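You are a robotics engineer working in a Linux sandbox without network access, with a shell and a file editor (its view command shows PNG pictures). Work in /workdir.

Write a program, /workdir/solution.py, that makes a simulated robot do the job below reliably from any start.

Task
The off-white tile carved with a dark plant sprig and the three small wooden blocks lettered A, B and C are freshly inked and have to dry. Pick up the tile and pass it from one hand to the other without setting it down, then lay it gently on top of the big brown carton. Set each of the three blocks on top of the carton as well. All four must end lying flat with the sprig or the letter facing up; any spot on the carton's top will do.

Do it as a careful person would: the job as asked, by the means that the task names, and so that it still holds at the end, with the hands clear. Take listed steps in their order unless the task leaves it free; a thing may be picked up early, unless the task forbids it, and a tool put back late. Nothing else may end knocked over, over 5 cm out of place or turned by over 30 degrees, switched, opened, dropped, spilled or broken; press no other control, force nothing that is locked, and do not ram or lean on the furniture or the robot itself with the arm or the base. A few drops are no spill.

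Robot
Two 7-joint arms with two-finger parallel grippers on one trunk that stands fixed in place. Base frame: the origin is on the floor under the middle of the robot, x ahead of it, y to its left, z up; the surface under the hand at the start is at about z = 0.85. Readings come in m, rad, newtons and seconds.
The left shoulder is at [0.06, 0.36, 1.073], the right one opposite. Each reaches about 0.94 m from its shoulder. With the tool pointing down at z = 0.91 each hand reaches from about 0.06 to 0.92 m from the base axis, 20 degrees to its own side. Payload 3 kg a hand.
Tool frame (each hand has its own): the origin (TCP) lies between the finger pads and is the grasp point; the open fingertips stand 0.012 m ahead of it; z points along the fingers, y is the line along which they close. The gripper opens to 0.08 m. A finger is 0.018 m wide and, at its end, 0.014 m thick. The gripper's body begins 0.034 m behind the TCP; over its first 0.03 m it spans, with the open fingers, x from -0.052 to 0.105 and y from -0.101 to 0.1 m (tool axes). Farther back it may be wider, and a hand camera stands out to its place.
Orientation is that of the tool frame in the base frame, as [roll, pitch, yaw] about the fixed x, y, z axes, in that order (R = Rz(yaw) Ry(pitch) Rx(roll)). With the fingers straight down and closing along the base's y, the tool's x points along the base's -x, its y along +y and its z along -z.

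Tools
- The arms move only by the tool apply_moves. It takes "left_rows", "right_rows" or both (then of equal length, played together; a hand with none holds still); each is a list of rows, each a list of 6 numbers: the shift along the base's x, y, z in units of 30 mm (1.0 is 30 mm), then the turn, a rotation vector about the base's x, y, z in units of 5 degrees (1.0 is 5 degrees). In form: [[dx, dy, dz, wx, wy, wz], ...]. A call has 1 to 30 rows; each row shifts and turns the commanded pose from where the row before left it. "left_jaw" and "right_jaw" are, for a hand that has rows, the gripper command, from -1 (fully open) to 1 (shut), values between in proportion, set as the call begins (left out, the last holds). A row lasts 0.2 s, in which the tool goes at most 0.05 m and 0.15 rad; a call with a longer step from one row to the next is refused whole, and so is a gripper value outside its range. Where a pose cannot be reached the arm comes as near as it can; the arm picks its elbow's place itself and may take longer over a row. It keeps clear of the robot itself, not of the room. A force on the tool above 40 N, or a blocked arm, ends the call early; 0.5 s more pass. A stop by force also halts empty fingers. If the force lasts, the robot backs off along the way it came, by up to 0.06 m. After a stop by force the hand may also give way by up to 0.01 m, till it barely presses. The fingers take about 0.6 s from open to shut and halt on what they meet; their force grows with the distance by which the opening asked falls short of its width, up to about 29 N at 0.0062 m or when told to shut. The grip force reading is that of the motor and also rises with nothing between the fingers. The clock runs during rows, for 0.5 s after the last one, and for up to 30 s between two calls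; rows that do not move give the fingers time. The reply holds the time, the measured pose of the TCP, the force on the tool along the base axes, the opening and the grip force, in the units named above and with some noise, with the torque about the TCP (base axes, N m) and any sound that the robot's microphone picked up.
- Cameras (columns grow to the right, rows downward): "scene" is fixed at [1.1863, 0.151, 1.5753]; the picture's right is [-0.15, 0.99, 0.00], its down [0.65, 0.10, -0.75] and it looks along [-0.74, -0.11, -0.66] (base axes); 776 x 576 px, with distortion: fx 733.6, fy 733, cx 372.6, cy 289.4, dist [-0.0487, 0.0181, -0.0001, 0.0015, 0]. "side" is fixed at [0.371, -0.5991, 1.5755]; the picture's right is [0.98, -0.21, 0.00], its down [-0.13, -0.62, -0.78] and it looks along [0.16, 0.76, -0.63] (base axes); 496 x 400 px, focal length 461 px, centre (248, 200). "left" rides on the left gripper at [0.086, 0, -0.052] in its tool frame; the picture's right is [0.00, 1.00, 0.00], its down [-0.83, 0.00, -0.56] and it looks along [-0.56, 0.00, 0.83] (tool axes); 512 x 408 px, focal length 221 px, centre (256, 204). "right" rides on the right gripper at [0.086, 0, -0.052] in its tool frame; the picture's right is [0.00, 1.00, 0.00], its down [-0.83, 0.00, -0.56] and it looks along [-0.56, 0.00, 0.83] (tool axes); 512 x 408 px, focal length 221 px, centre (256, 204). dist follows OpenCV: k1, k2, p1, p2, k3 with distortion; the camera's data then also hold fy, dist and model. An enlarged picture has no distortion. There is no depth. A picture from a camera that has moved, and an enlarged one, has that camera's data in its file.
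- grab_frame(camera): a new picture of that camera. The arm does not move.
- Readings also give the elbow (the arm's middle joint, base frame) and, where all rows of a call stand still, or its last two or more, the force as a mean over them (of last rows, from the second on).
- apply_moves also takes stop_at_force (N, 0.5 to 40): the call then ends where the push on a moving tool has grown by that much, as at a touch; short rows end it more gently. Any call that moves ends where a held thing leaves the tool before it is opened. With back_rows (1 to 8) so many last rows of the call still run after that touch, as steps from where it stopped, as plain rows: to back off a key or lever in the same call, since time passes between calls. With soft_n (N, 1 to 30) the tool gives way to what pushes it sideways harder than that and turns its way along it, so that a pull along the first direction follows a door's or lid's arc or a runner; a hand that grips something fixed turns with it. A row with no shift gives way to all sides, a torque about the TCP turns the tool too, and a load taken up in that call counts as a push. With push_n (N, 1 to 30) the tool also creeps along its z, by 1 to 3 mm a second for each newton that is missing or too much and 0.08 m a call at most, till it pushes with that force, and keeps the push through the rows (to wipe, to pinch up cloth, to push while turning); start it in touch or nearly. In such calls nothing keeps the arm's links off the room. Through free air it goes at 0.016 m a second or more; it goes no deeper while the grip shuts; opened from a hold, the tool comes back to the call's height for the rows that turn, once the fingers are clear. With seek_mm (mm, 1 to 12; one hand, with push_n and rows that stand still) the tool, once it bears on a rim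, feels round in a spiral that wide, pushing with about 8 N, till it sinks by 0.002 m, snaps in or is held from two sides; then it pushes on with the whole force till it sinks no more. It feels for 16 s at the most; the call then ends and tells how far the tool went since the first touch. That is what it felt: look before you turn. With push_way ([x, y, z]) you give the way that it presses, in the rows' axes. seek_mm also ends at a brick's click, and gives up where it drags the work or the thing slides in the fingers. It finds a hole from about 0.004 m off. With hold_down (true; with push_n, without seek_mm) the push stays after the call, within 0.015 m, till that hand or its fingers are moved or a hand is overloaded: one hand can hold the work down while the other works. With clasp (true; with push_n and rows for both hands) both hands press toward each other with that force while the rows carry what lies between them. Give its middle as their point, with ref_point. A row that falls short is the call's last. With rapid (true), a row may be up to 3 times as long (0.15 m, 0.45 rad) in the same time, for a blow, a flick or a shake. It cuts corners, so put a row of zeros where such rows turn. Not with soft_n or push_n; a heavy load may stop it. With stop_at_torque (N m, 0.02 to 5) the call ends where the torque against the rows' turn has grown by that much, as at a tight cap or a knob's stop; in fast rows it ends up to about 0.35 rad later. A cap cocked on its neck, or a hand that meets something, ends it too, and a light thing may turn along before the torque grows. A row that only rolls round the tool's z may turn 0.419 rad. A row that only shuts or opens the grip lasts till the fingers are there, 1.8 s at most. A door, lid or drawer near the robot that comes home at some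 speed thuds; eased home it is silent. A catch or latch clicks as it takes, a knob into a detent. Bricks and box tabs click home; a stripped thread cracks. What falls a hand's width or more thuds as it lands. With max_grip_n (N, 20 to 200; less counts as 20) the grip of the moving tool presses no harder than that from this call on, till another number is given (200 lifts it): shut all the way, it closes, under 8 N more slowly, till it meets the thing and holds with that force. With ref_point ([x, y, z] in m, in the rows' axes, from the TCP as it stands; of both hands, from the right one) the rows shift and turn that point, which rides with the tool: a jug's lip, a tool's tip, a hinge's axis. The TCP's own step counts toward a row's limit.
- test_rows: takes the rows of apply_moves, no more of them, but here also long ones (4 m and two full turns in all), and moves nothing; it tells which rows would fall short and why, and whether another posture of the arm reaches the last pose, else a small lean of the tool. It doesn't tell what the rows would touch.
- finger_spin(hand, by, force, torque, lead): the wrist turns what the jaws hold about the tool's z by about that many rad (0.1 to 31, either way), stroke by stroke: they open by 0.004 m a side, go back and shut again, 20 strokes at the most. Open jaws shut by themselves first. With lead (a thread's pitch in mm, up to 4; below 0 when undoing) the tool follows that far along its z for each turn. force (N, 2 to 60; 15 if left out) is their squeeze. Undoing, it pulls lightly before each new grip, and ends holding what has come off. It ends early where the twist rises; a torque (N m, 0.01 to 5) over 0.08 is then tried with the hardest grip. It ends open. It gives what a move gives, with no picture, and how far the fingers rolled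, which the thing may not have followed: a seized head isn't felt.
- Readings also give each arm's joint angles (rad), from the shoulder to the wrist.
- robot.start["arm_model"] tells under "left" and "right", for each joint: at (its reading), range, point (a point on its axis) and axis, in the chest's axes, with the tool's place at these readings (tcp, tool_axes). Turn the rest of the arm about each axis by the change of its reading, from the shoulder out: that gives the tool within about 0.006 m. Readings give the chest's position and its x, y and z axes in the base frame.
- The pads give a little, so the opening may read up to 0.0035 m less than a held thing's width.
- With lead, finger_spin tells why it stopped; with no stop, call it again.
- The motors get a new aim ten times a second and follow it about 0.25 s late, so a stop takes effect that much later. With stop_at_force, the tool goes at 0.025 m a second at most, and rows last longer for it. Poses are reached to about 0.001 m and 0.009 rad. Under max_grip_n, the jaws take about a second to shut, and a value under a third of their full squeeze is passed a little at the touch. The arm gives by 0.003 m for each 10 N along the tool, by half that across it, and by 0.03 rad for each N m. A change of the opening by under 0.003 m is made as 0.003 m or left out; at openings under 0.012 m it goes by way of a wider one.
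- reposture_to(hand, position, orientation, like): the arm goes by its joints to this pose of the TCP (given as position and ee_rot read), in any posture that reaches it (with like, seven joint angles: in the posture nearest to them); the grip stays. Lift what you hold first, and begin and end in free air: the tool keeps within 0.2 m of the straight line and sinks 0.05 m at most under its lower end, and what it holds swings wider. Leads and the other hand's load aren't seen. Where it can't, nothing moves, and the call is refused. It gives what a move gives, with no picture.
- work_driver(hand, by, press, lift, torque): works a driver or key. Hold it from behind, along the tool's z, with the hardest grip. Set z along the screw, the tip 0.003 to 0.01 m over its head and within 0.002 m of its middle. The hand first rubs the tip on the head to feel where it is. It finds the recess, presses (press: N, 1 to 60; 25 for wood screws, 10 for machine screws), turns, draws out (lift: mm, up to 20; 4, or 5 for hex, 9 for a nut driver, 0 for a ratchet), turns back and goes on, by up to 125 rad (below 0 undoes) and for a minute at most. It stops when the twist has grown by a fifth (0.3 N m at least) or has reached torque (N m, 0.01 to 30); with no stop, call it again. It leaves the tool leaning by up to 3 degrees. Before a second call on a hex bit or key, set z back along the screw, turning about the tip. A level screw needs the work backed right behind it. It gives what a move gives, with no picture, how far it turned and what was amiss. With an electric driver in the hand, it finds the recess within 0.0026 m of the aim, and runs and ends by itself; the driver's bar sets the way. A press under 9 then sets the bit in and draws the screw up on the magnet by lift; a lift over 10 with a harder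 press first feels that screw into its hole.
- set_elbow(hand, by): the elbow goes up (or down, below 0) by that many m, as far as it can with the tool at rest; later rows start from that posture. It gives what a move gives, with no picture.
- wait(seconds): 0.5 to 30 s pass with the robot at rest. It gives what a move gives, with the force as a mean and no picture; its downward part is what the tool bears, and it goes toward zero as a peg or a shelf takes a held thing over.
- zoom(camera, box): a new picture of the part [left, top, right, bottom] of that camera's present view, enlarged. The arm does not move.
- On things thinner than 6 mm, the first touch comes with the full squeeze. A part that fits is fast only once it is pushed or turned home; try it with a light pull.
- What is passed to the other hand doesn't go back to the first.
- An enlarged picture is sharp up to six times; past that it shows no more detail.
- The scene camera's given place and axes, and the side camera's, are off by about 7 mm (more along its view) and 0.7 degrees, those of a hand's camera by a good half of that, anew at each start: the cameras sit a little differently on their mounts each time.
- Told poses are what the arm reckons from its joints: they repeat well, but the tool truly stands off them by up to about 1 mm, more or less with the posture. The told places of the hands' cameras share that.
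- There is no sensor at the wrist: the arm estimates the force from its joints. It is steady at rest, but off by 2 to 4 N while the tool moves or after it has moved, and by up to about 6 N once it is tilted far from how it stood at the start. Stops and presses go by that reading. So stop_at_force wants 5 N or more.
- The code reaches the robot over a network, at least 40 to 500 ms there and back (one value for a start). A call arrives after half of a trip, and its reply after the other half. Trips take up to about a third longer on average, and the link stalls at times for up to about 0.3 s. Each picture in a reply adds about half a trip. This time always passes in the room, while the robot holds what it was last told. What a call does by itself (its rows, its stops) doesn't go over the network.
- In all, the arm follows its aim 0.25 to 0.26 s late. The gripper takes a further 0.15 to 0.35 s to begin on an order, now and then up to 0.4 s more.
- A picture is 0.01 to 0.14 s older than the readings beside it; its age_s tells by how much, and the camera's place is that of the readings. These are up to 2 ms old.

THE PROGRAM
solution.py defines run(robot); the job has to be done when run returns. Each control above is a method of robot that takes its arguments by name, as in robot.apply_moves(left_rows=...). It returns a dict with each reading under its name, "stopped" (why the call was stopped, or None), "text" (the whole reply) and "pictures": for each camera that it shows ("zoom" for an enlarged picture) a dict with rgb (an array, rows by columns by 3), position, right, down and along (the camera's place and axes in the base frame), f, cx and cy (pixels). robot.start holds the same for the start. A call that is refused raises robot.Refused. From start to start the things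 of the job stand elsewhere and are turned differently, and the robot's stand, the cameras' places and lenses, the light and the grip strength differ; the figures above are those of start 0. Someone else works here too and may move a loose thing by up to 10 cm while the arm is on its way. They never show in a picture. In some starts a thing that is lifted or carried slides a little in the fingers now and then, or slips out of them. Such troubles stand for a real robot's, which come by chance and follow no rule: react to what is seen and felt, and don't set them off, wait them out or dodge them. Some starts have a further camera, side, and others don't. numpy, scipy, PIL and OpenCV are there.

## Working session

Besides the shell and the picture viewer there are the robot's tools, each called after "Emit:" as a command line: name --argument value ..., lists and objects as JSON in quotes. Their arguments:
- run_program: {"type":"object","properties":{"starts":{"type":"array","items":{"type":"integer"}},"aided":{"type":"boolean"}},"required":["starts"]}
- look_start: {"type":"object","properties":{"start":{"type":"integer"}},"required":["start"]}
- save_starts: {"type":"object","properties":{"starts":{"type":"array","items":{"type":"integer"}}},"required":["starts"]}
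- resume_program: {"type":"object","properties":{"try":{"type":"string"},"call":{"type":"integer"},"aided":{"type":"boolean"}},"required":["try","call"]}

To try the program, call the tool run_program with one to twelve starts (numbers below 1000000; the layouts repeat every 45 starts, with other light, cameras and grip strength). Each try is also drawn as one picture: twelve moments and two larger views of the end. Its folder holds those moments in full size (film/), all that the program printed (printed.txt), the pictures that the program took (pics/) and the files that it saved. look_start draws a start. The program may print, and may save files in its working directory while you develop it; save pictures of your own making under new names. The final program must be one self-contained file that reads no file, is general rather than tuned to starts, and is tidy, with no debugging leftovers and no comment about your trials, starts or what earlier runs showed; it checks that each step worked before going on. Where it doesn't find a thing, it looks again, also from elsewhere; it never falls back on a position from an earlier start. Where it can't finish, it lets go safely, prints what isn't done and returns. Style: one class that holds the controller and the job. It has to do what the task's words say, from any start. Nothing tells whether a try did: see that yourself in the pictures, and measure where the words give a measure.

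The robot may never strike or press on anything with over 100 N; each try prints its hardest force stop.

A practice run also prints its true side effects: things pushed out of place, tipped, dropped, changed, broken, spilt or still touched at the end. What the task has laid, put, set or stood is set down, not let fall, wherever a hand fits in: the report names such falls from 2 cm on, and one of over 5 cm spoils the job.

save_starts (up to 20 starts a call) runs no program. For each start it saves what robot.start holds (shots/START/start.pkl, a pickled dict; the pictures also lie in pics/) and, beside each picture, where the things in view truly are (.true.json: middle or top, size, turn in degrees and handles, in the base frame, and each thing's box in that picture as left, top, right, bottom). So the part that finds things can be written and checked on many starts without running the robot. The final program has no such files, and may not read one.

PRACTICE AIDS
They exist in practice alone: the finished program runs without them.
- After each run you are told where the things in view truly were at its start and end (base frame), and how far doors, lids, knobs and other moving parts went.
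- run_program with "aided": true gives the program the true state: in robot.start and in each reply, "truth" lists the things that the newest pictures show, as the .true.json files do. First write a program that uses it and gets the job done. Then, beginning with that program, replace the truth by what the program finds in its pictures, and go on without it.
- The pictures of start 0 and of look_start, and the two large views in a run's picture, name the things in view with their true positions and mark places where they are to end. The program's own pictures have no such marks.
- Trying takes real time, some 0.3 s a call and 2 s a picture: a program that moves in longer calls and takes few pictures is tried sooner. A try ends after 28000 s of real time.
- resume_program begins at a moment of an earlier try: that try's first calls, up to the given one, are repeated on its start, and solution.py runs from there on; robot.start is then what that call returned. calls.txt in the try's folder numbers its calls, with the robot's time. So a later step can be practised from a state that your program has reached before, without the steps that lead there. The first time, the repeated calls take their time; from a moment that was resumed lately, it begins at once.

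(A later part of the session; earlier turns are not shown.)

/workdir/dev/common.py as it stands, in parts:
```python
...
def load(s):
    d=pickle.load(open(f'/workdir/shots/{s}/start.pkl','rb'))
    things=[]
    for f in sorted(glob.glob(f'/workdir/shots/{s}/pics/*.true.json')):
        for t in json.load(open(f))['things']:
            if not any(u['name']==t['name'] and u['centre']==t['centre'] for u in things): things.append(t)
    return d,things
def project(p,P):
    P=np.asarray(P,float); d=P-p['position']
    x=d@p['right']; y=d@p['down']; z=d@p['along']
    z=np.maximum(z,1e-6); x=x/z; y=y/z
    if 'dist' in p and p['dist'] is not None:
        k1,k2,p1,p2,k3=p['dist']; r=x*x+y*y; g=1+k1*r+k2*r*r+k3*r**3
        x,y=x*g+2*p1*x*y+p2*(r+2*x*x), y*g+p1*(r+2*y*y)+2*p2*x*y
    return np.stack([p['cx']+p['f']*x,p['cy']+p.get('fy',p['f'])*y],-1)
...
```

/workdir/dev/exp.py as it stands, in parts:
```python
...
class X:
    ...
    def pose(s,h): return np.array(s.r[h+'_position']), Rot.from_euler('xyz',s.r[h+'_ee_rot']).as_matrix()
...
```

Emit:
run_program --starts '[0,62,66,72,74,64,70,75,78,51]' --aided true

```text
start 0: the program ran to its end; ended at 16 s after 18 calls; force stops 0; side effects: none; picture: runs/006_start0/film.png
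truly, at the start (base frame, m): lino block middle [0.42, 0.078, 0.856], turned -144.0 degrees; stock carton middle [0.731, -0.126, 0.95], turned 94.0 degrees; type block middle [0.615, 0.217, 0.862], turned 10.0 degrees; type block middle [0.606, 0.325, 0.862], turned -59.0 degrees; type block middle [0.462, 0.301, 0.862], turned -128.0 degrees; etching paper middle [0.61, -0.11, 0.85], its own corners [[0.535, -0.205, 0.85], [0.685, -0.205, 0.85], [0.685, -0.015, 0.85], [0.535, -0.015, 0.85]], 100% lying open; edition book middle [0.4, -0.13, 0.859], turned 0.0 degrees; etching paper middle [0.42, -0.11, 0.85], its own corners [[0.345, -0.205, 0.85], [0.495, -0.205, 0.85], [0.495, -0.015, 0.85], [0.345, -0.015, 0.85]], 100% lying open
truly, at the end (base frame, m): lino block middle [0.42, 0.078, 0.856], turned -144.0 degrees; stock carton middle [0.731, -0.126, 0.95], turned 94.0 degrees; type block middle [0.615, 0.217, 0.862], turned 10.0 degrees; type block middle [0.606, 0.325, 0.862], turned -59.0 degrees; type block middle [0.462, 0.301, 0.862], turned -128.0 degrees; press felt middle [0.792, 0.182, 0.851], its own corners [[0.666, 0.059, 0.851], [0.905, 0.055, 0.851], [0.912, 0.296, 0.851], [0.673, 0.301, 0.851]], 100% lying open; paper table etching paper drawer middle [0.62, 0.001, 0.753], slid to 0.0 (shut 0.0, open 0.381); easel ledge middle [0.62, 0.71, 0.914], slid to -0.0 (shut 0.0, open 0.4); painting middle [0.62, 0.73, 1.015], turned 180.0 degrees; etching paper middle [0.61, -0.11, 0.85], its own corners [[0.535, -0.205, 0.85], [0.685, -0.205, 0.85], [0.685, -0.015, 0.85], [0.535, -0.015, 0.85]], 100% lying open; etching paper middle [0.42, -0.11, 0.85], its own corners [[0.345, -0.205, 0.85], [0.495, -0.205, 0.85], [0.495, -0.015, 0.85], [0.345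, -0.015, 0.85]], 100% lying open
truly, parts that move: paper table etching paper drawer slides from 0 (shut) to 381 (open) mm: 0 at the start, 0 to 0 on the way, 0 at the end; paper table blotters drawer slides from 0 (shut) to 381 (open) mm: 0 at the start, 0 to 0 on the way, 0 at the end; paper table white mounts drawer slides from 0 (shut) to 381 (open) mm: 0 at the start, 0 to 0 on the way, 0 at the end; easel ledge slides from 0 (shut) to 400 (open) mm: -0 at the start, -0 to -0 on the way, -0 at the end
go left t 6.1 None [0.4835, 0.0785, 0.9835] [3.133, -0.351, -3.134] F [-1.0, -0.3, -0.1] w 0.0799 0.1 [0.265, 0.162, 0.274, 2.066, 0.138, 1.229, 0.48]
go left t 9.2 None [0.6776, 0.2161, 0.9963] [-3.136, -0.351, -3.141] F [0.6, 0.1, -1.2] w 0.0799 0.1 [0.106, 0.557, 0.129, 1.431, 0.014, 1.501, 0.225]
go left t 11.8 None [0.6692, 0.3256, 0.9951] [-3.134, -0.351, 3.133] F [-0.6, -0.5, -0.4] w 0.0799 0.0 [-0.01, 0.475, 0.073, 1.557, -0.01, 1.459, 0.056]
go left t 14.5 None [0.5244, 0.301, 0.9945] [3.133, -0.342, -3.137] F [-1.4, -0.2, 0.5] w 0.0799 0.1 [0.016, 0.051, 0.099, 2.168, 0.028, 1.265, 0.106]

start 62: the program ran to its end; ended at 4 s after 6 calls; force stops 0; side effects: none; picture: runs/006_start62/film.png
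truly, at the start (base frame, m): lino block middle [0.58, 0.177, 0.856], turned -47.0 degrees; stock carton middle [0.706, -0.298, 0.95], turned 141.0 degrees; type block middle [0.706, -0.04, 0.862], turned -168.0 degrees; type block middle [0.77, 0.218, 0.862], turned 105.0 degrees; type block middle [0.711, 0.151, 0.862], turned -41.0 degrees; etching paper middle [0.601, -0.191, 0.85], its own corners [[0.481, -0.205, 0.85], [0.587, -0.311, 0.85], [0.721, -0.177, 0.85], [0.615, -0.071, 0.85]], 100% lying open; etching paper middle [0.467, -0.057, 0.85], its own corners [[0.346, -0.071, 0.85], [0.453, -0.177, 0.85], [0.587, -0.042, 0.85], [0.481, 0.064, 0.85]], 100% lying open; edition book middle [0.438, -0.057, 0.859], turned -45.0 degrees
truly, at the end (base frame, m): lino block middle [0.58, 0.177, 0.856], turned -47.0 degrees; stock carton middle [0.706, -0.298, 0.95], turned 141.0 degrees; type block middle [0.706, -0.04, 0.862], turned -168.0 degrees; type block middle [0.77, 0.218, 0.862], turned 105.0 degrees; type block middle [0.711, 0.151, 0.862], turned -41.0 degrees; etching paper middle [0.467, -0.057, 0.85], its own corners [[0.346, -0.071, 0.85], [0.453, -0.177, 0.85], [0.587, -0.042, 0.85], [0.481, 0.064, 0.85]], 100% lying open; edition book middle [0.438, -0.057, 0.859], turned -45.0 degrees

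start 66: the program ran to its end; ended at 5 s after 6 calls; force stops 0; side effects: none; picture: runs/006_start66/film.png
truly, at the start (base frame, m): lino block middle [0.733, 0.172, 0.856], turned -39.0 degrees; stock carton middle [0.668, -0.296, 0.95], turned -143.0 degrees; type block middle [0.647, 0.084, 0.862], turned -131.0 degrees; type block middle [0.581, 0.007, 0.862], turned 131.0 degrees; type block middle [0.697, 0.321, 0.862], turned 50.0 degrees; etching paper middle [0.601, -0.191, 0.85], its own corners [[0.481, -0.205, 0.85], [0.587, -0.311, 0.85], [0.721, -0.176, 0.85], [0.615, -0.07, 0.85]], 100% lying open; etching paper middle [0.467, -0.056, 0.85], its own corners [[0.347, -0.071, 0.85], [0.453, -0.177, 0.85], [0.587, -0.042, 0.85], [0.481, 0.064, 0.85]], 100% lying open; edition book middle [0.438, -0.056, 0.859], turned -45.0 degrees
truly, at the end (base frame, m): lino block middle [0.733, 0.172, 0.856], turned -39.0 degrees; stock carton middle [0.668, -0.296, 0.95], turned -143.0 degrees; type block middle [0.647, 0.084, 0.862], turned -131.0 degrees; type block middle [0.581, 0.007, 0.862], turned 131.0 degrees; type block middle [0.697, 0.321, 0.862], turned 50.0 degrees; etching paper middle [0.467, -0.056, 0.85], its own corners [[0.347, -0.071, 0.85], [0.453, -0.177, 0.85], [0.587, -0.042, 0.85], [0.481, 0.064, 0.85]], 100% lying open; edition book middle [0.438, -0.056, 0.859], turned -45.0 degrees

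start 72: the program ran to its end; ended at 4 s after 6 calls; force stops 0; side effects: none; picture: runs/006_start72/film.png
truly, at the start (base frame, m): lino block middle [0.711, 0.131, 0.856], turned 157.0 degrees; stock carton middle [0.712, -0.317, 0.95], turned 144.0 degrees; type block middle [0.813, 0.04, 0.862], turned -102.0 degrees; type block middle [0.569, 0.079, 0.862], turned 42.0 degrees; type block middle [0.701, 0.319, 0.862], turned -151.0 degrees; etching paper middle [0.601, -0.191, 0.85], its own corners [[0.481, -0.205, 0.85], [0.587, -0.311, 0.85], [0.721, -0.177, 0.85], [0.615, -0.071, 0.85]], 100% lying open; edition book middle [0.438, -0.057, 0.859], turned -45.0 degrees; etching paper middle [0.467, -0.057, 0.85], its own corners [[0.346, -0.071, 0.85], [0.453, -0.177, 0.85], [0.587, -0.042, 0.85], [0.481, 0.064, 0.85]], 100% lying open
truly, at the end (base frame, m): lino block middle [0.711, 0.131, 0.856], turned 157.0 degrees; stock carton middle [0.712, -0.317, 0.95], turned 144.0 degrees; type block middle [0.813, 0.04, 0.862], turned -102.0 degrees; type block middle [0.569, 0.079, 0.862], turned 42.0 degrees; type block middle [0.701, 0.319, 0.862], turned -151.0 degrees; etching paper middle [0.467, -0.057, 0.85], its own corners [[0.346, -0.071, 0.85], [0.453, -0.177, 0.85], [0.587, -0.042, 0.85], [0.481, 0.064, 0.85]], 100% lying open; edition book middle [0.438, -0.057, 0.859], turned -45.0 degrees

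start 74: the program ran to its end; ended at 4 s after 6 calls; force stops 0; side effects: none; picture: runs/006_start74/film.png
truly, at the start (base frame, m): lino block middle [0.578, 0.167, 0.856], turned 152.0 degrees; stock carton middle [0.757, -0.262, 0.95], turned 45.0 degrees; type block middle [0.744, 0.274, 0.862], turned 93.0 degrees; type block middle [0.699, 0.152, 0.862], turned -61.0 degrees; type block middle [0.757, 0.037, 0.862], turned -88.0 degrees; etching paper middle [0.601, -0.12, 0.85], its own corners [[0.481, -0.134, 0.85], [0.587, -0.24, 0.85], [0.721, -0.106, 0.85], [0.615, 0.0, 0.85]], 100% lying open; edition book middle [0.438, 0.014, 0.859], turned -45.0 degrees; etching paper middle [0.467, 0.014, 0.85], its own corners [[0.346, 0.0, 0.85], [0.453, -0.106, 0.85], [0.587, 0.028, 0.85], [0.481, 0.134, 0.85]], 100% lying open
truly, at the end (base frame, m): lino block middle [0.578, 0.167, 0.856], turned 152.0 degrees; stock carton middle [0.757, -0.262, 0.95], turned 45.0 degrees; type block middle [0.744, 0.274, 0.862], turned 93.0 degrees; type block middle [0.699, 0.152, 0.862], turned -61.0 degrees; type block middle [0.757, 0.037, 0.862], turned -88.0 degrees; etching paper middle [0.467, 0.014, 0.85], its own corners [[0.346, 0.0, 0.85], [0.453, -0.106, 0.85], [0.587, 0.028, 0.85], [0.481, 0.134, 0.85]], 100% lying open; edition book middle [0.438, 0.014, 0.859], turned -45.0 degrees; etching paper middle [0.601, -0.12, 0.85], its own corners [[0.481, -0.134, 0.85], [0.587, -0.24, 0.85], [0.721, -0.106, 0.85], [0.615, 0.0, 0.85]], 100% lying open

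start 64: the program ran to its end; ended at 5 s after 6 calls; force stops 0; side effects: none; picture: runs/006_start64/film.png
truly, at the start (base frame, m): lino block middle [0.559, 0.108, 0.856], turned 104.0 degrees; stock carton middle [0.87, -0.171, 0.95], turned 73.0 degrees; type block middle [0.678, 0.045, 0.862], turned -153.0 degrees; type block middle [0.632, -0.023, 0.862], turned 83.0 degrees; type block middle [0.621, 0.251, 0.862], turned -66.0 degrees; edition book middle [0.45, -0.18, 0.859], turned 0.0 degrees; etching paper middle [0.47, -0.16, 0.85], its own corners [[0.395, -0.255, 0.85], [0.545, -0.255, 0.85], [0.545, -0.065, 0.85], [0.395, -0.065, 0.85]], 100% lying open; etching paper middle [0.66, -0.16, 0.85], its own corners [[0.585, -0.255, 0.85], [0.735, -0.255, 0.85], [0.735, -0.065, 0.85], [0.585, -0.065, 0.85]], 100% lying open
truly, at the end (base frame, m): lino block middle [0.559, 0.108, 0.856], turned 104.0 degrees; stock carton middle [0.87, -0.171, 0.95], turned 73.0 degrees; type block middle [0.678, 0.045, 0.862], turned -153.0 degrees; type block middle [0.632, -0.023, 0.862], turned 83.0 degrees; type block middle [0.621, 0.251, 0.862], turned -66.0 degrees; press felt middle [0.842, 0.132, 0.851], its own corners [[0.716, 0.009, 0.851], [0.955, 0.005, 0.851], [0.962, 0.246, 0.851], [0.723, 0.251, 0.851]], 100% lying open; edition book middle [0.45, -0.18, 0.859], turned 0.0 degrees; etching paper middle [0.47, -0.16, 0.85], its own corners [[0.395, -0.255, 0.85], [0.545, -0.255, 0.85], [0.545, -0.065, 0.85], [0.395, -0.065, 0.85]], 100% lying open

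start 70: the program ran to its end; ended at 5 s after 6 calls; force stops 0; side effects: none; picture: runs/006_start70/film.png
truly, at the start (base frame, m): lino block middle [0.414, 0.232, 0.856], turned 8.0 degrees; stock carton middle [0.87, -0.206, 0.95], turned 91.0 degrees; type block middle [0.671, 0.098, 0.862], turned 83.0 degrees; type block middle [0.49, 0.03, 0.862], turned 75.0 degrees; type block middle [0.568, 0.031, 0.862], turned 35.0 degrees; edition book middle [0.45, -0.18, 0.859], turned 0.0 degrees; etching paper middle [0.47, -0.16, 0.85], its own corners [[0.395, -0.255, 0.85], [0.545, -0.255, 0.85], [0.545, -0.065, 0.85], [0.395, -0.065, 0.85]], 100% lying open; etching paper middle [0.66, -0.16, 0.85], its own corners [[0.585, -0.255, 0.85], [0.735, -0.255, 0.85], [0.735, -0.065, 0.85], [0.585, -0.065, 0.85]], 100% lying open
truly, at the end (base frame, m): lino block middle [0.414, 0.232, 0.856], turned 8.0 degrees; stock carton middle [0.87, -0.206, 0.95], turned 91.0 degrees; type block middle [0.671, 0.098, 0.862], turned 83.0 degrees; type block middle [0.49, 0.03, 0.862], turned 75.0 degrees; type block middle [0.568, 0.031, 0.862], turned 35.0 degrees; press felt middle [0.842, 0.132, 0.851], its own corners [[0.716, 0.009, 0.851], [0.955, 0.005, 0.851], [0.962, 0.246, 0.851], [0.723, 0.251, 0.851]], 100% lying open; edition book middle [0.45, -0.18, 0.859], turned 0.0 degrees; etching paper middle [0.47, -0.16, 0.85], its own corners [[0.395, -0.255, 0.85], [0.545, -0.255, 0.85], [0.545, -0.065, 0.85], [0.395, -0.065, 0.85]], 100% lying open

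start 75: the program ran to its end; ended at 5 s after 6 calls; force stops 0; side effects: none; picture: runs/006_start75/film.png
truly, at the start (base frame, m): lino block middle [0.328, 0.136, 0.856], turned -179.0 degrees; stock carton middle [0.834, -0.162, 0.95], turned 80.0 degrees; type block middle [0.457, 0.139, 0.862], turned -81.0 degrees; type block middle [0.433, -0.006, 0.862], turned 45.0 degrees; type block middle [0.513, 0.071, 0.862], turned 51.0 degrees; edition book middle [0.4, -0.18, 0.859], turned 0.0 degrees; etching paper middle [0.42, -0.16, 0.85], its own corners [[0.345, -0.255, 0.85], [0.495, -0.255, 0.85], [0.495, -0.065, 0.85], [0.345, -0.065, 0.85]], 100% lying open
truly, at the end (base frame, m): lino block middle [0.328, 0.136, 0.856], turned -179.0 degrees; stock carton middle [0.834, -0.162, 0.95], turned 80.0 degrees; type block middle [0.457, 0.139, 0.862], turned -81.0 degrees; type block middle [0.433, -0.006, 0.862], turned 45.0 degrees; type block middle [0.513, 0.071, 0.862], turned 51.0 degrees; press felt middle [0.792, 0.132, 0.851], its own corners [[0.666, 0.009, 0.851], [0.905, 0.005, 0.851], [0.912, 0.246, 0.851], [0.673, 0.251, 0.851]], 100% lying open; edition book middle [0.4, -0.18, 0.859], turned 0.0 degrees; etching paper middle [0.42, -0.16, 0.85], its own corners [[0.345, -0.255, 0.85], [0.495, -0.255, 0.85], [0.495, -0.065, 0.85], [0.345, -0.065, 0.85]], 100% lying open

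start 78: the program ran to its end; ended at 5 s after 6 calls; force stops 0; side effects: none; picture: runs/006_start78/film.png
truly, at the start (base frame, m): lino block middle [0.419, -0.005, 0.856], turned -91.0 degrees; stock carton middle [0.818, -0.176, 0.95], turned 158.0 degrees; type block middle [0.589, 0.045, 0.862], turned 107.0 degrees; type block middle [0.5, 0.124, 0.862], turned -172.0 degrees; type block middle [0.678, 0.047, 0.862], turned -107.0 degrees; edition book middle [0.45, -0.18, 0.859], turned 0.0 degrees; etching paper middle [0.47, -0.16, 0.85], its own corners [[0.395, -0.255, 0.85], [0.545, -0.255, 0.85], [0.545, -0.065, 0.85], [0.395, -0.065, 0.85]], 100% lying open; etching paper middle [0.66, -0.16, 0.85], its own corners [[0.585, -0.255, 0.85], [0.735, -0.255, 0.85], [0.735, -0.065, 0.85], [0.585, -0.065, 0.85]], 100% lying open
truly, at the end (base frame, m): lino block middle [0.419, -0.005, 0.856], turned -91.0 degrees; stock carton middle [0.818, -0.176, 0.95], turned 158.0 degrees; type block middle [0.589, 0.045, 0.862], turned 107.0 degrees; type block middle [0.5, 0.124, 0.862], turned -172.0 degrees; type block middle [0.678, 0.047, 0.862], turned -107.0 degrees; press felt middle [0.842, 0.132, 0.851], its own corners [[0.716, 0.009, 0.851], [0.955, 0.005, 0.851], [0.962, 0.246, 0.851], [0.723, 0.251, 0.851]], 100% lying open; edition book middle [0.45, -0.18, 0.859], turned 0.0 degrees; etching paper middle [0.47, -0.16, 0.85], its own corners [[0.395, -0.255, 0.85], [0.545, -0.255, 0.85], [0.545, -0.065, 0.85], [0.395, -0.065, 0.85]], 100% lying open

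start 51: the program ran to its end; ended at 6 s after 6 calls; force stops 0; side effects: none; picture: runs/006_start51/film.png
truly, at the start (base frame, m): lino block middle [0.344, 0.032, 0.856], turned 20.0 degrees; stock carton middle [0.703, -0.141, 0.95], turned 1.0 degrees; type block middle [0.594, 0.242, 0.862], turned 20.0 degrees; type block middle [0.514, 0.112, 0.862], turned -19.0 degrees; type block middle [0.468, 0.194, 0.862], turned -103.0 degrees; edition book middle [0.4, -0.18, 0.859], turned 0.0 degrees; etching paper middle [0.42, -0.16, 0.85], its own corners [[0.345, -0.255, 0.85], [0.495, -0.255, 0.85], [0.495, -0.065, 0.85], [0.345, -0.065, 0.85]], 100% lying open; etching paper middle [0.61, -0.16, 0.85], its own corners [[0.535, -0.255, 0.85], [0.685, -0.255, 0.85], [0.685, -0.065, 0.85], [0.535, -0.065, 0.85]], 100% lying open
truly, at the end (base frame, m): lino block middle [0.344, 0.032, 0.856], turned 20.0 degrees; stock carton middle [0.703, -0.141, 0.95], turned 1.0 degrees; type block middle [0.594, 0.242, 0.862], turned 20.0 degrees; type block middle [0.514, 0.112, 0.862], turned -19.0 degrees; type block middle [0.468, 0.194, 0.862], turned -103.0 degrees; press felt middle [0.792, 0.132, 0.851], its own corners [[0.666, 0.009, 0.851], [0.905, 0.005, 0.851], [0.912, 0.246, 0.851], [0.673, 0.251, 0.851]], 100% lying open; edition book middle [0.4, -0.18, 0.859], turned 0.0 degrees; etching paper middle [0.42, -0.16, 0.85], its own corners [[0.345, -0.255, 0.85], [0.495, -0.255, 0.85], [0.495, -0.065, 0.85], [0.345, -0.065, 0.85]], 100% lying open
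```

```bash
cd /workdir/dev; cat >> common.py <<'E'
def aligned(p,c,yaw,w,h,res):
    ex=np.array([np.cos(yaw),np.sin(yaw),0]); ey=np.array([-np.sin(yaw),np.cos(yaw),0])
    gx=(np.arange(w)-(w-1)/2)*res; gy=(np.arange(h)-(h-1)/2)*res
    uv=project(p,np.array(c)+gx[None,:,None]*ex-gy[:,None,None]*ey).astype(np.float32)
    return cv2.remap(p['rgb'],uv[...,0],uv[...,1],cv2.INTER_CUBIC)
E
python3 -c "
from common import *
C=pickle.load(open('../runs/006_start0/close.pkl','rb')); ims=[]
for t,p in C:
    c=np.array(t['centre']); c[2]+=t['size'][2]/2
    ims.append(aligned(p,c,np.radians(t['yaw']),420,560,0.00025 if t['name']=='lino block' else 0.000125))
cv2.imwrite('o.png',np.hstack(ims)[...,::-1])
rows=[]
for s in [62,64,75,51]:
    rows.append(np.hstack([cv2.resize(p['rgb'],(420,335),interpolation=cv2.INTER_AREA) for p in pickle.load(open(f'../runs/006_start{s}/views.pkl','rb'))]))
cv2.imwrite('o2.png',np.vstack(rows)[...,::-1])
"
```

```text
(no output)
```

View /workdir/dev/o.png

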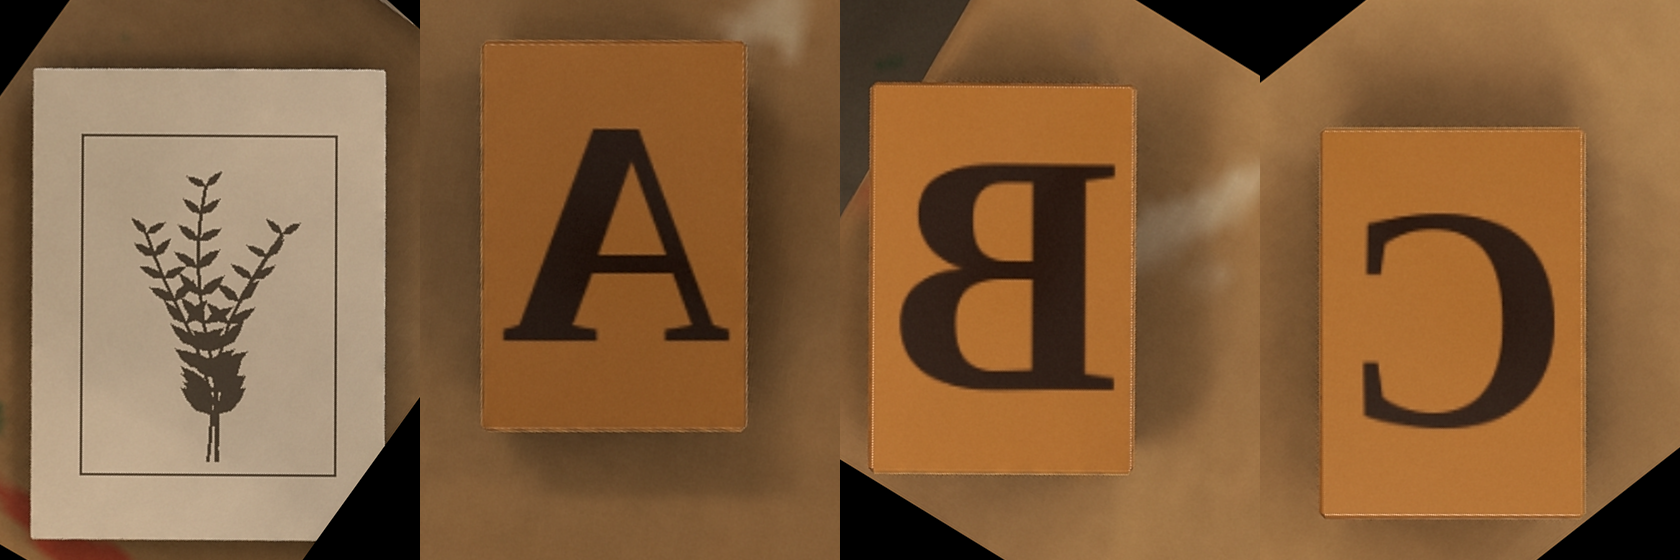

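View /workdir/dev/o2.png

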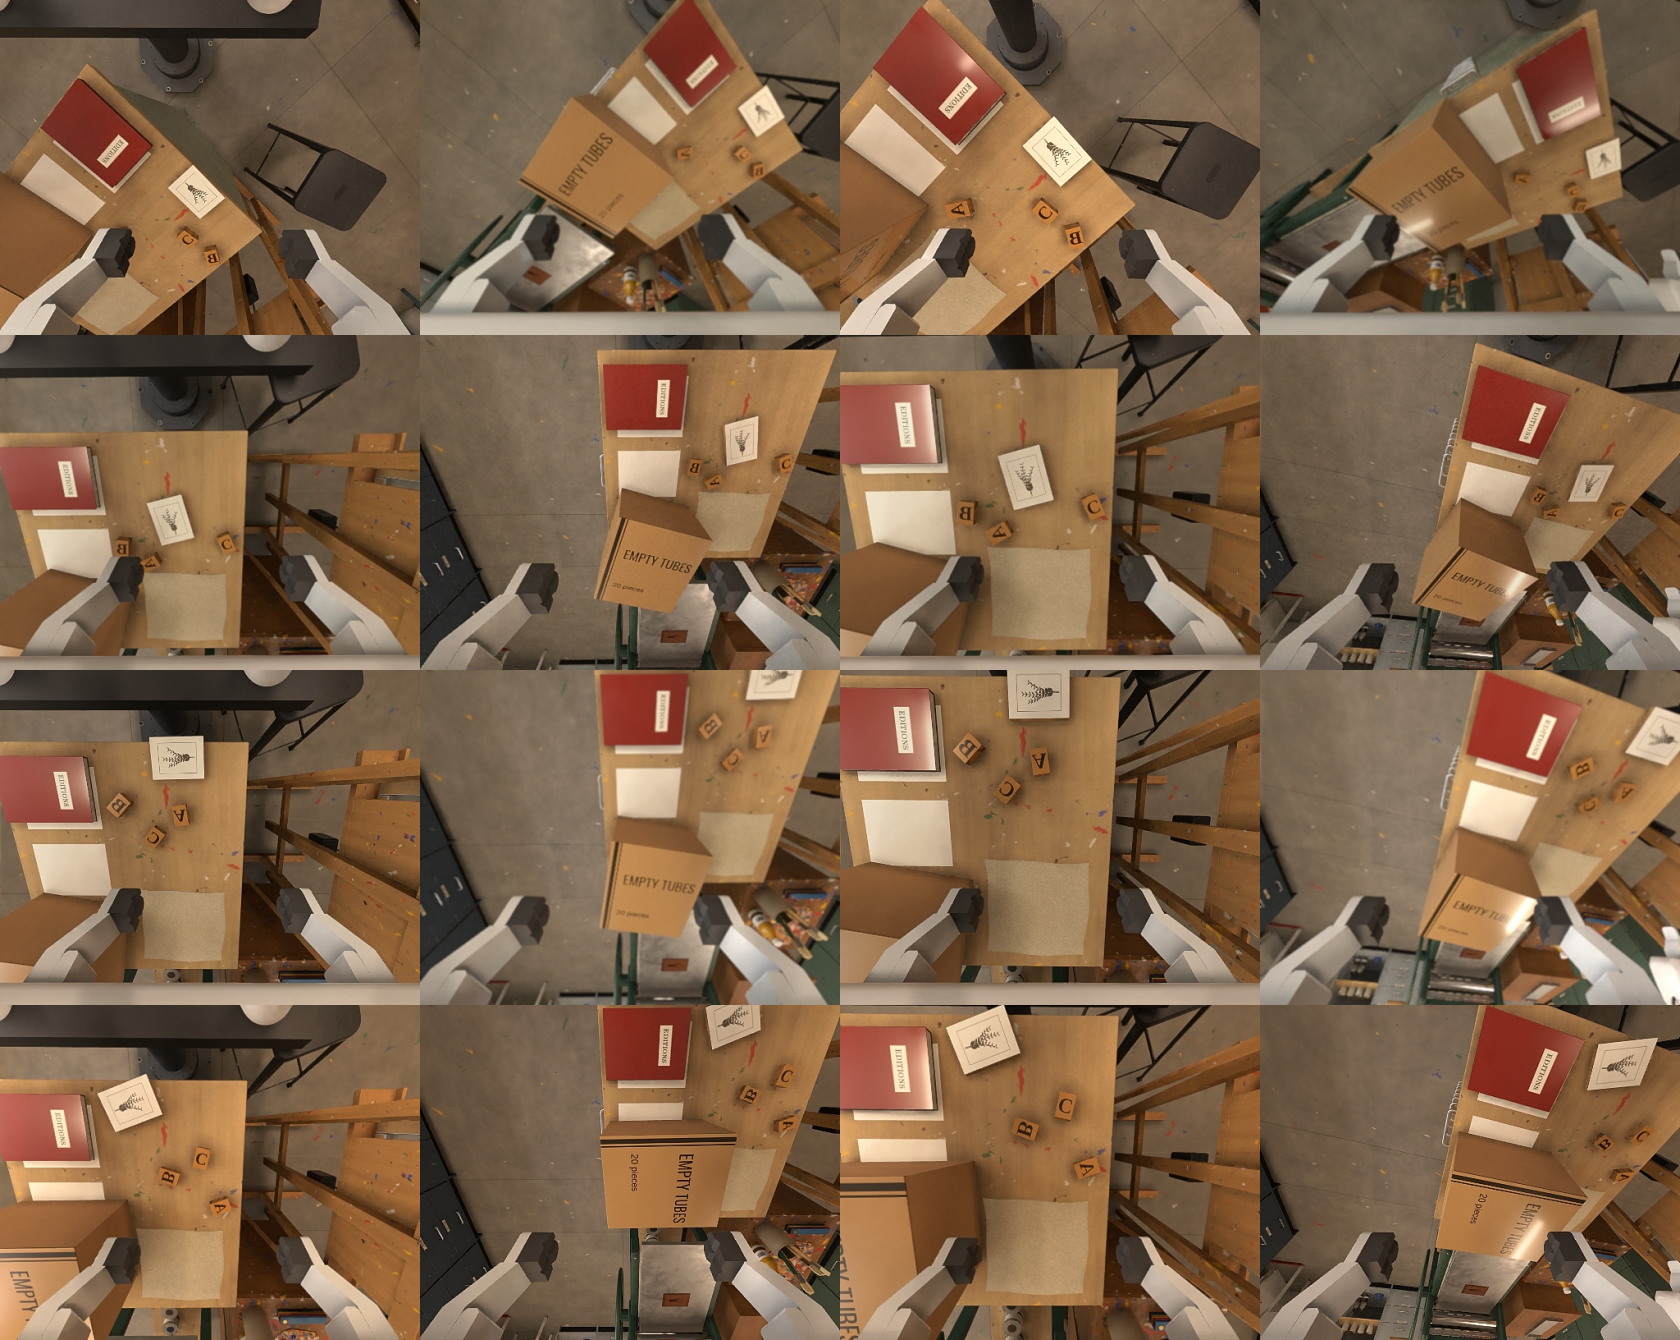

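```bash
cd /workdir/dev; cat > vision.py <<'E'
from collections import namedtuple
import cv2
import numpy as np
from scipy.optimize import least_squares, minimize
from scipy.spatial.transform import Rotation
Box = namedtuple("Box", "centre size yaw")
UP=np.array([0,0,1.])
rad=np.radians
TILE=np.array([0.09,0.12,0.012]); BLOCK=np.array([0.034,0.05,0.023]); CARTON=np.array([0.24,0.28,0.2]); TABLE=np.array([0.66,0.62,0.85])
# Pen strokes of the prints, in mm from the face's middle: width, then x, y of each point.
PRINTS = {
    "tile": [(1, -32.5, -43.4, 32.5, -43.4, 32.5, 43.4, -32.5, 43.4, -32.5, -43.4),
             (2, 1, -39, 1, -25), (14, 1.3, -20, 0, -8), (4, -1, -5, -1.3, 31),
             (4, -3, -8, -15.5, 19), (4, 3, -8, 19, 19)],
    "A": [(6, -0.6, 11, -8, -10.5), (2.6, 2.4, 12.5, 11.9, -12.3), (2.2, -3, -3.6, 8, -3.6),
          (1.8, -13.3, -12.5, -3, -12.5), (1.8, 7.3, -12.5, 13.8, -12.5)],
    "B": [(6.8, 7.2, 11.3, 7.2, -10.8), (2, 13.3, 13.7, -4, 13.7), (2, 13.3, -13.1, -5, -13.1),
          (2, 4, 1.1, -5, 1.1), (6.6, -6.3, 10.5, -7.6, 8, -6.3, 5.3),
          (6.8, -8, -2.6, -9.9, -6, -8, -9.8)],
    "C": [(6.6, 7.6, 8, 9.9, 2.5, 9.9, -2.5, 7.6, -7.6),
          (2.2, -10.1, 7, -10.1, 11.7, -2, 13.1, 4, 12.3, 8, 9),
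          (2.2, -10.3, -6, -9.8, -11.3, -2, -12.6, 4, -11.8, 8, -8.5)],
}
SIZES={"tile":TILE,"A":BLOCK,"B":BLOCK,"C":BLOCK}

def heading(yaw):
    yaw = np.asarray(yaw, float)
    return np.stack([np.cos(yaw), np.sin(yaw), 0 * yaw], -1)
def top(box): return box.centre[2] + box.size[2] / 2
def on_top(box, x, y):
    """Points of a box's top face, given in its own axes."""
    return (box.centre + UP * box.size[2] / 2 + np.multiply.outer(x, heading(box.yaw))
            + np.multiply.outer(y, heading(box.yaw + np.pi / 2)))
def pixels(view, points):
    local = (points - view.pose[:3, 3]) @ view.pose[:3, :3]
    return view.f * local[..., :2] / np.maximum(local[..., 2:], 1e-3) + view.centre
View=namedtuple("View","hand rgb pose f centre")
def sample(view, points):
    """Colours of a grid of points in a view; NaN outside the picture."""
    uv = pixels(view, points).astype(np.float32)
    return cv2.remap(view.rgb, uv[..., 0], uv[..., 1], cv2.INTER_LINEAR, borderValue=(np.nan,) * 3)
def lattice(centre, reach, step):
    """A level square grid of points: x along its columns, y along its rows."""
    ticks = np.arange(-round(reach / step), round(reach / step) + 1) * step
    x, y = np.meshgrid(ticks, ticks)
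    return centre + np.stack([x, y, 0 * x], -1)
def drawing(name, step, blur):
    """The face of a thing as a square picture, 1 where blank and 0 where inked."""
    n = 2 * round(SIZES[name][1] / 2 / step) + 1
    fine = 9
    scale = fine * 0.001 / step
    canvas = np.ones((n * fine, n * fine), np.float32)
    for width, *xy in PRINTS[name]:
        points = np.rint(np.reshape(xy, (-1, 2)) * scale + n * fine // 2).astype(np.int32)
        cv2.polylines(canvas, [points], False, 0, max(1, round(width * scale) - 1))
    return cv2.GaussianBlur(cv2.resize(canvas, (n, n), interpolation=cv2.INTER_AREA), (0, 0), blur / step)
def ink_shade(rgb,name): return rgb[...,0]+rgb[...,1]
def find_print(view, name, middle, reach, tries=3):
    """The thing whose print lies face up near middle (the level of its face), and its likeness."""
    size = SIZES[name]
    step = 0.004 if name=='tile' else 0.002
    grid = lattice(middle, reach + size[1] / 2, step)
    rgb = sample(view, grid)
    shade = rgb[...,0]+rgb[...,1]
    shade = np.nan_to_num(shade, nan=np.nanmedian(shade) if np.isfinite(shade).any() else 0)
    shade -= shade.mean()
    face = drawing(name, step, 0.7*step)
    n = len(face)
    disc = (np.linalg.norm(lattice(0, n // 2, 1), axis=2) <= size[0] / 2 / step-0.3).astype(np.float32)
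    mean = cv2.filter2D(shade, -1, disc / disc.sum())
    spread = np.sqrt(np.maximum(cv2.filter2D(shade ** 2, -1, disc) - disc.sum() * mean ** 2, 0) + disc.sum() * 60)
    yaws = np.arange(0, 360, 12)
    maps = []
    for yaw in yaws:
        kernel = cv2.warpAffine(face, cv2.getRotationMatrix2D((n // 2, n // 2), -float(yaw), 1), (n, n))
        kernel = (kernel - kernel[disc > 0].mean()) * disc
        maps.append(cv2.filter2D(shade, -1, kernel / np.linalg.norm(kernel)))
    score = np.max(maps, 0) / spread
    found = []
    for _ in range(tries):
        row, col = np.unravel_index(score.argmax(), score.shape)
        guess = Box(grid[row, col] - UP * size[2] / 2, size, rad(yaws[np.argmax([m[row, col] for m in maps])]))
        found.append(fit_print(view, name, guess))
        cv2.circle(score, (int(col), int(row)), n // 3, -1, -1)
    return max(found, key=lambda pair: pair[1])
def fit_print(view, name, guess):
    size = guess.size
    step = size[0] / 36
    pixel = np.linalg.norm(guess.centre - view.pose[:3, 3]) / view.f
    face = drawing(name, step, max(0.8*pixel, 0.012*size[0]))
    grid = lattice(0, len(face) // 2 * step, step)
    inside = np.all(np.abs(grid[..., :2]) < size[:2] / 2 - max(0.002, 1.2*pixel), -1)
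    x, y = grid[inside].T[:2]
    model = (face[inside] - face[inside].mean()) / face[inside].std()
    def moved(d): return Box(guess.centre + [d[0], d[1], 0], size, guess.yaw + 2 * d[2] / size[0])
    def unlikeness(d):
        shade = sample(view, on_top(moved(d), x, y)[None])[0, :, :2].sum(1)
        seen = np.isfinite(shade)
        if seen.mean() < 0.8: return 0.0
        shade = shade[seen] - shade[seen].mean()
        return -np.mean(shade * model[seen]) / np.sqrt(shade.var() + 20)
    best = minimize(unlikeness, np.zeros(3), method="Nelder-Mead", options=dict(initial_simplex=np.vstack([np.zeros(3), np.eye(3) * size[0] / 20]), xatol=1e-4, fatol=1e-3))
    return moved(best.x), -best.fun

def colour(rgb): return np.log(rgb + 12)
def warmth(rgb): return colour(rgb[..., :1]) - colour(rgb[..., 2:])
def find_rectangle(views, size, middle, reach, step, feature):
    """The box of this size whose top's outline fits the edges in the views best."""
    radius = np.hypot(*size[:2]) / 2
    grid = lattice(middle, reach + radius, step)
    slopes = []
    for view in views:
        image = feature(cv2.resize(sample(view, lattice(middle, (len(grid)*3 // 2) * step/3, step / 3)), grid.shape[:2], interpolation=cv2.INTER_AREA))
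        image = cv2.GaussianBlur(image, (0, 0), 0.7).reshape(*grid.shape[:2], -1)
        slopes.append(np.nan_to_num(np.stack(np.gradient(image, axis=(1, 0)), -1)))
    slopes = np.array(slopes)
    xx, xy, yy = [(slopes[..., i] * slopes[..., j]).mean(-1) for i, j in ((0, 0), (0, 1), (1, 1))]
    weight = 1 / (xx + yy + 0.03 ** 2)
    even, odd = ((xx - yy) * weight).mean(0), (2 * xy * weight).mean(0)
    cells = lattice(0, radius + step, step)
    best = (-np.inf, None)
    for yaw in np.arange(0, np.pi, step / radius / 1.2):
        u, v = np.abs(cells @ heading(yaw)) - size[0] / 2, np.abs(cells @ heading(yaw + np.pi / 2)) - size[1] / 2
        kernel = np.maximum(1 - np.abs(u) / step, 0) * (v < 0) - np.maximum(1 - np.abs(v) / step, 0) * (u < 0)
        edges = (even * np.cos(2 * yaw) + odd * np.sin(2 * yaw)).astype(np.float32)
        score = cv2.filter2D(edges, -1, kernel / np.abs(kernel).sum(), borderType=cv2.BORDER_CONSTANT)
        peak = np.unravel_index(score.argmax(), score.shape)
        if score[peak] > best[0]: best = (score[peak], Box(grid[peak] - UP * size[2] / 2, size, yaw))
    return best[1], best[0]
def mk(p,hand='left'):
    T=np.eye(4); T[:3,:3]=Rotation.from_matrix(np.stack([p['right'],p['down'],p['along']],1)).as_matrix(); T[:3,3]=p['position']
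    return View(hand,p['rgb'].astype(np.float32),T,p['f'],np.array([p['cx'],p['cy']]))
E
cat > t5.py <<'E'
from vision import *
from common import load
import time
np.set_printoptions(precision=3,suppress=True,linewidth=200)
good={k:[] for k in SIZES}; bad={k:[] for k in SIZES}; miss=[]; E=[]
t=time.time();n=0
for s in range(45):
    d,T=load(s)
    for h in ('left','right'):
        v=mk(d['pictures'][h])
        for name in SIZES:
            b,sc=find_print(v,name,np.array([0.6,0.05,0.85+SIZES[name][2]]),0.36); n+=1
            tt=[x for x in T if x['name']==('lino block' if name=='tile' else 'type block')]
            x=min(tt,key=lambda x:np.linalg.norm(x['centre']-b.centre)); e=np.linalg.norm(x['centre']-b.centre); a=(np.degrees(b.yaw)-x['yaw']+180)%360-180
            if e<0.025 and abs(a)<15: good[name].append(sc); E.append((e,abs(a)))
            else: bad[name].append((round(sc,2),s,h,round(e,2),round(a)))
print((time.time()-t)/n)
for k in SIZES: print(k,len(good[k]),np.sort(good[k])[:8],np.median(good[k]),'bad',[(round(float(b[0]),2),)+b[1:3]+(float(b[3]),b[4]) for b in sorted(bad[k])[::-1][:5]])
print(np.percentile(E,[50,95,100],axis=0))
E
time python3 t5.py
```

```text
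0.28121067417992485
tile 39 [0.712 0.795 0.797 0.799 0.809 0.816 0.842 0.844] 0.8751411437988281 bad [(0.71, 13, 'right', 0.23, -37), (0.6, 14, 'right', 0.69, -155), (0.6, 5, 'right', 0.31, -131), (0.57, 36, 'left', 0.3, 111), (0.57, 22, 'right', 0.19, 63)]
A 82 [0.713 0.906 0.91  0.917 0.92  0.921 0.923 0.924] 0.9491579532623291 bad [(0.81, 13, 'left', 0.13, -99), (0.75, 5, 'right', 0.46, -66), (0.74, 40, 'left', 0.14, 142), (0.73, 39, 'right', 0.52, -72), (0.73, 37, 'right', 0.34, 146)]
B 80 [0.894 0.894 0.899 0.913 0.916 0.918 0.92  0.92 ] 0.954173356294632 bad [(0.72, 7, 'right', 0.32, -24), (0.7, 33, 'right', 0.29, 91), (0.69, 5, 'right', 0.38, 119), (0.69, 5, 'left', 0.56, 119), (0.68, 0, 'right', 0.33, -92)]
C 67 [0.816 0.894 0.897 0.9   0.902 0.906 0.907 0.912] 0.9461062550544739 bad [(0.81, 42, 'right', 0.46, 139), (0.8, 37, 'right', 0.42, -122), (0.8, 13, 'left', 0.11, 171), (0.79, 40, 'right', 0.47, -67), (0.79, 24, 'left', 0.08, 171)]
[[0.005 0.601]
 [0.011 2.286]
 [0.017 4.18 ]]
real	1m42.076s
user	1m37.250s
sys	0m5.204s
```

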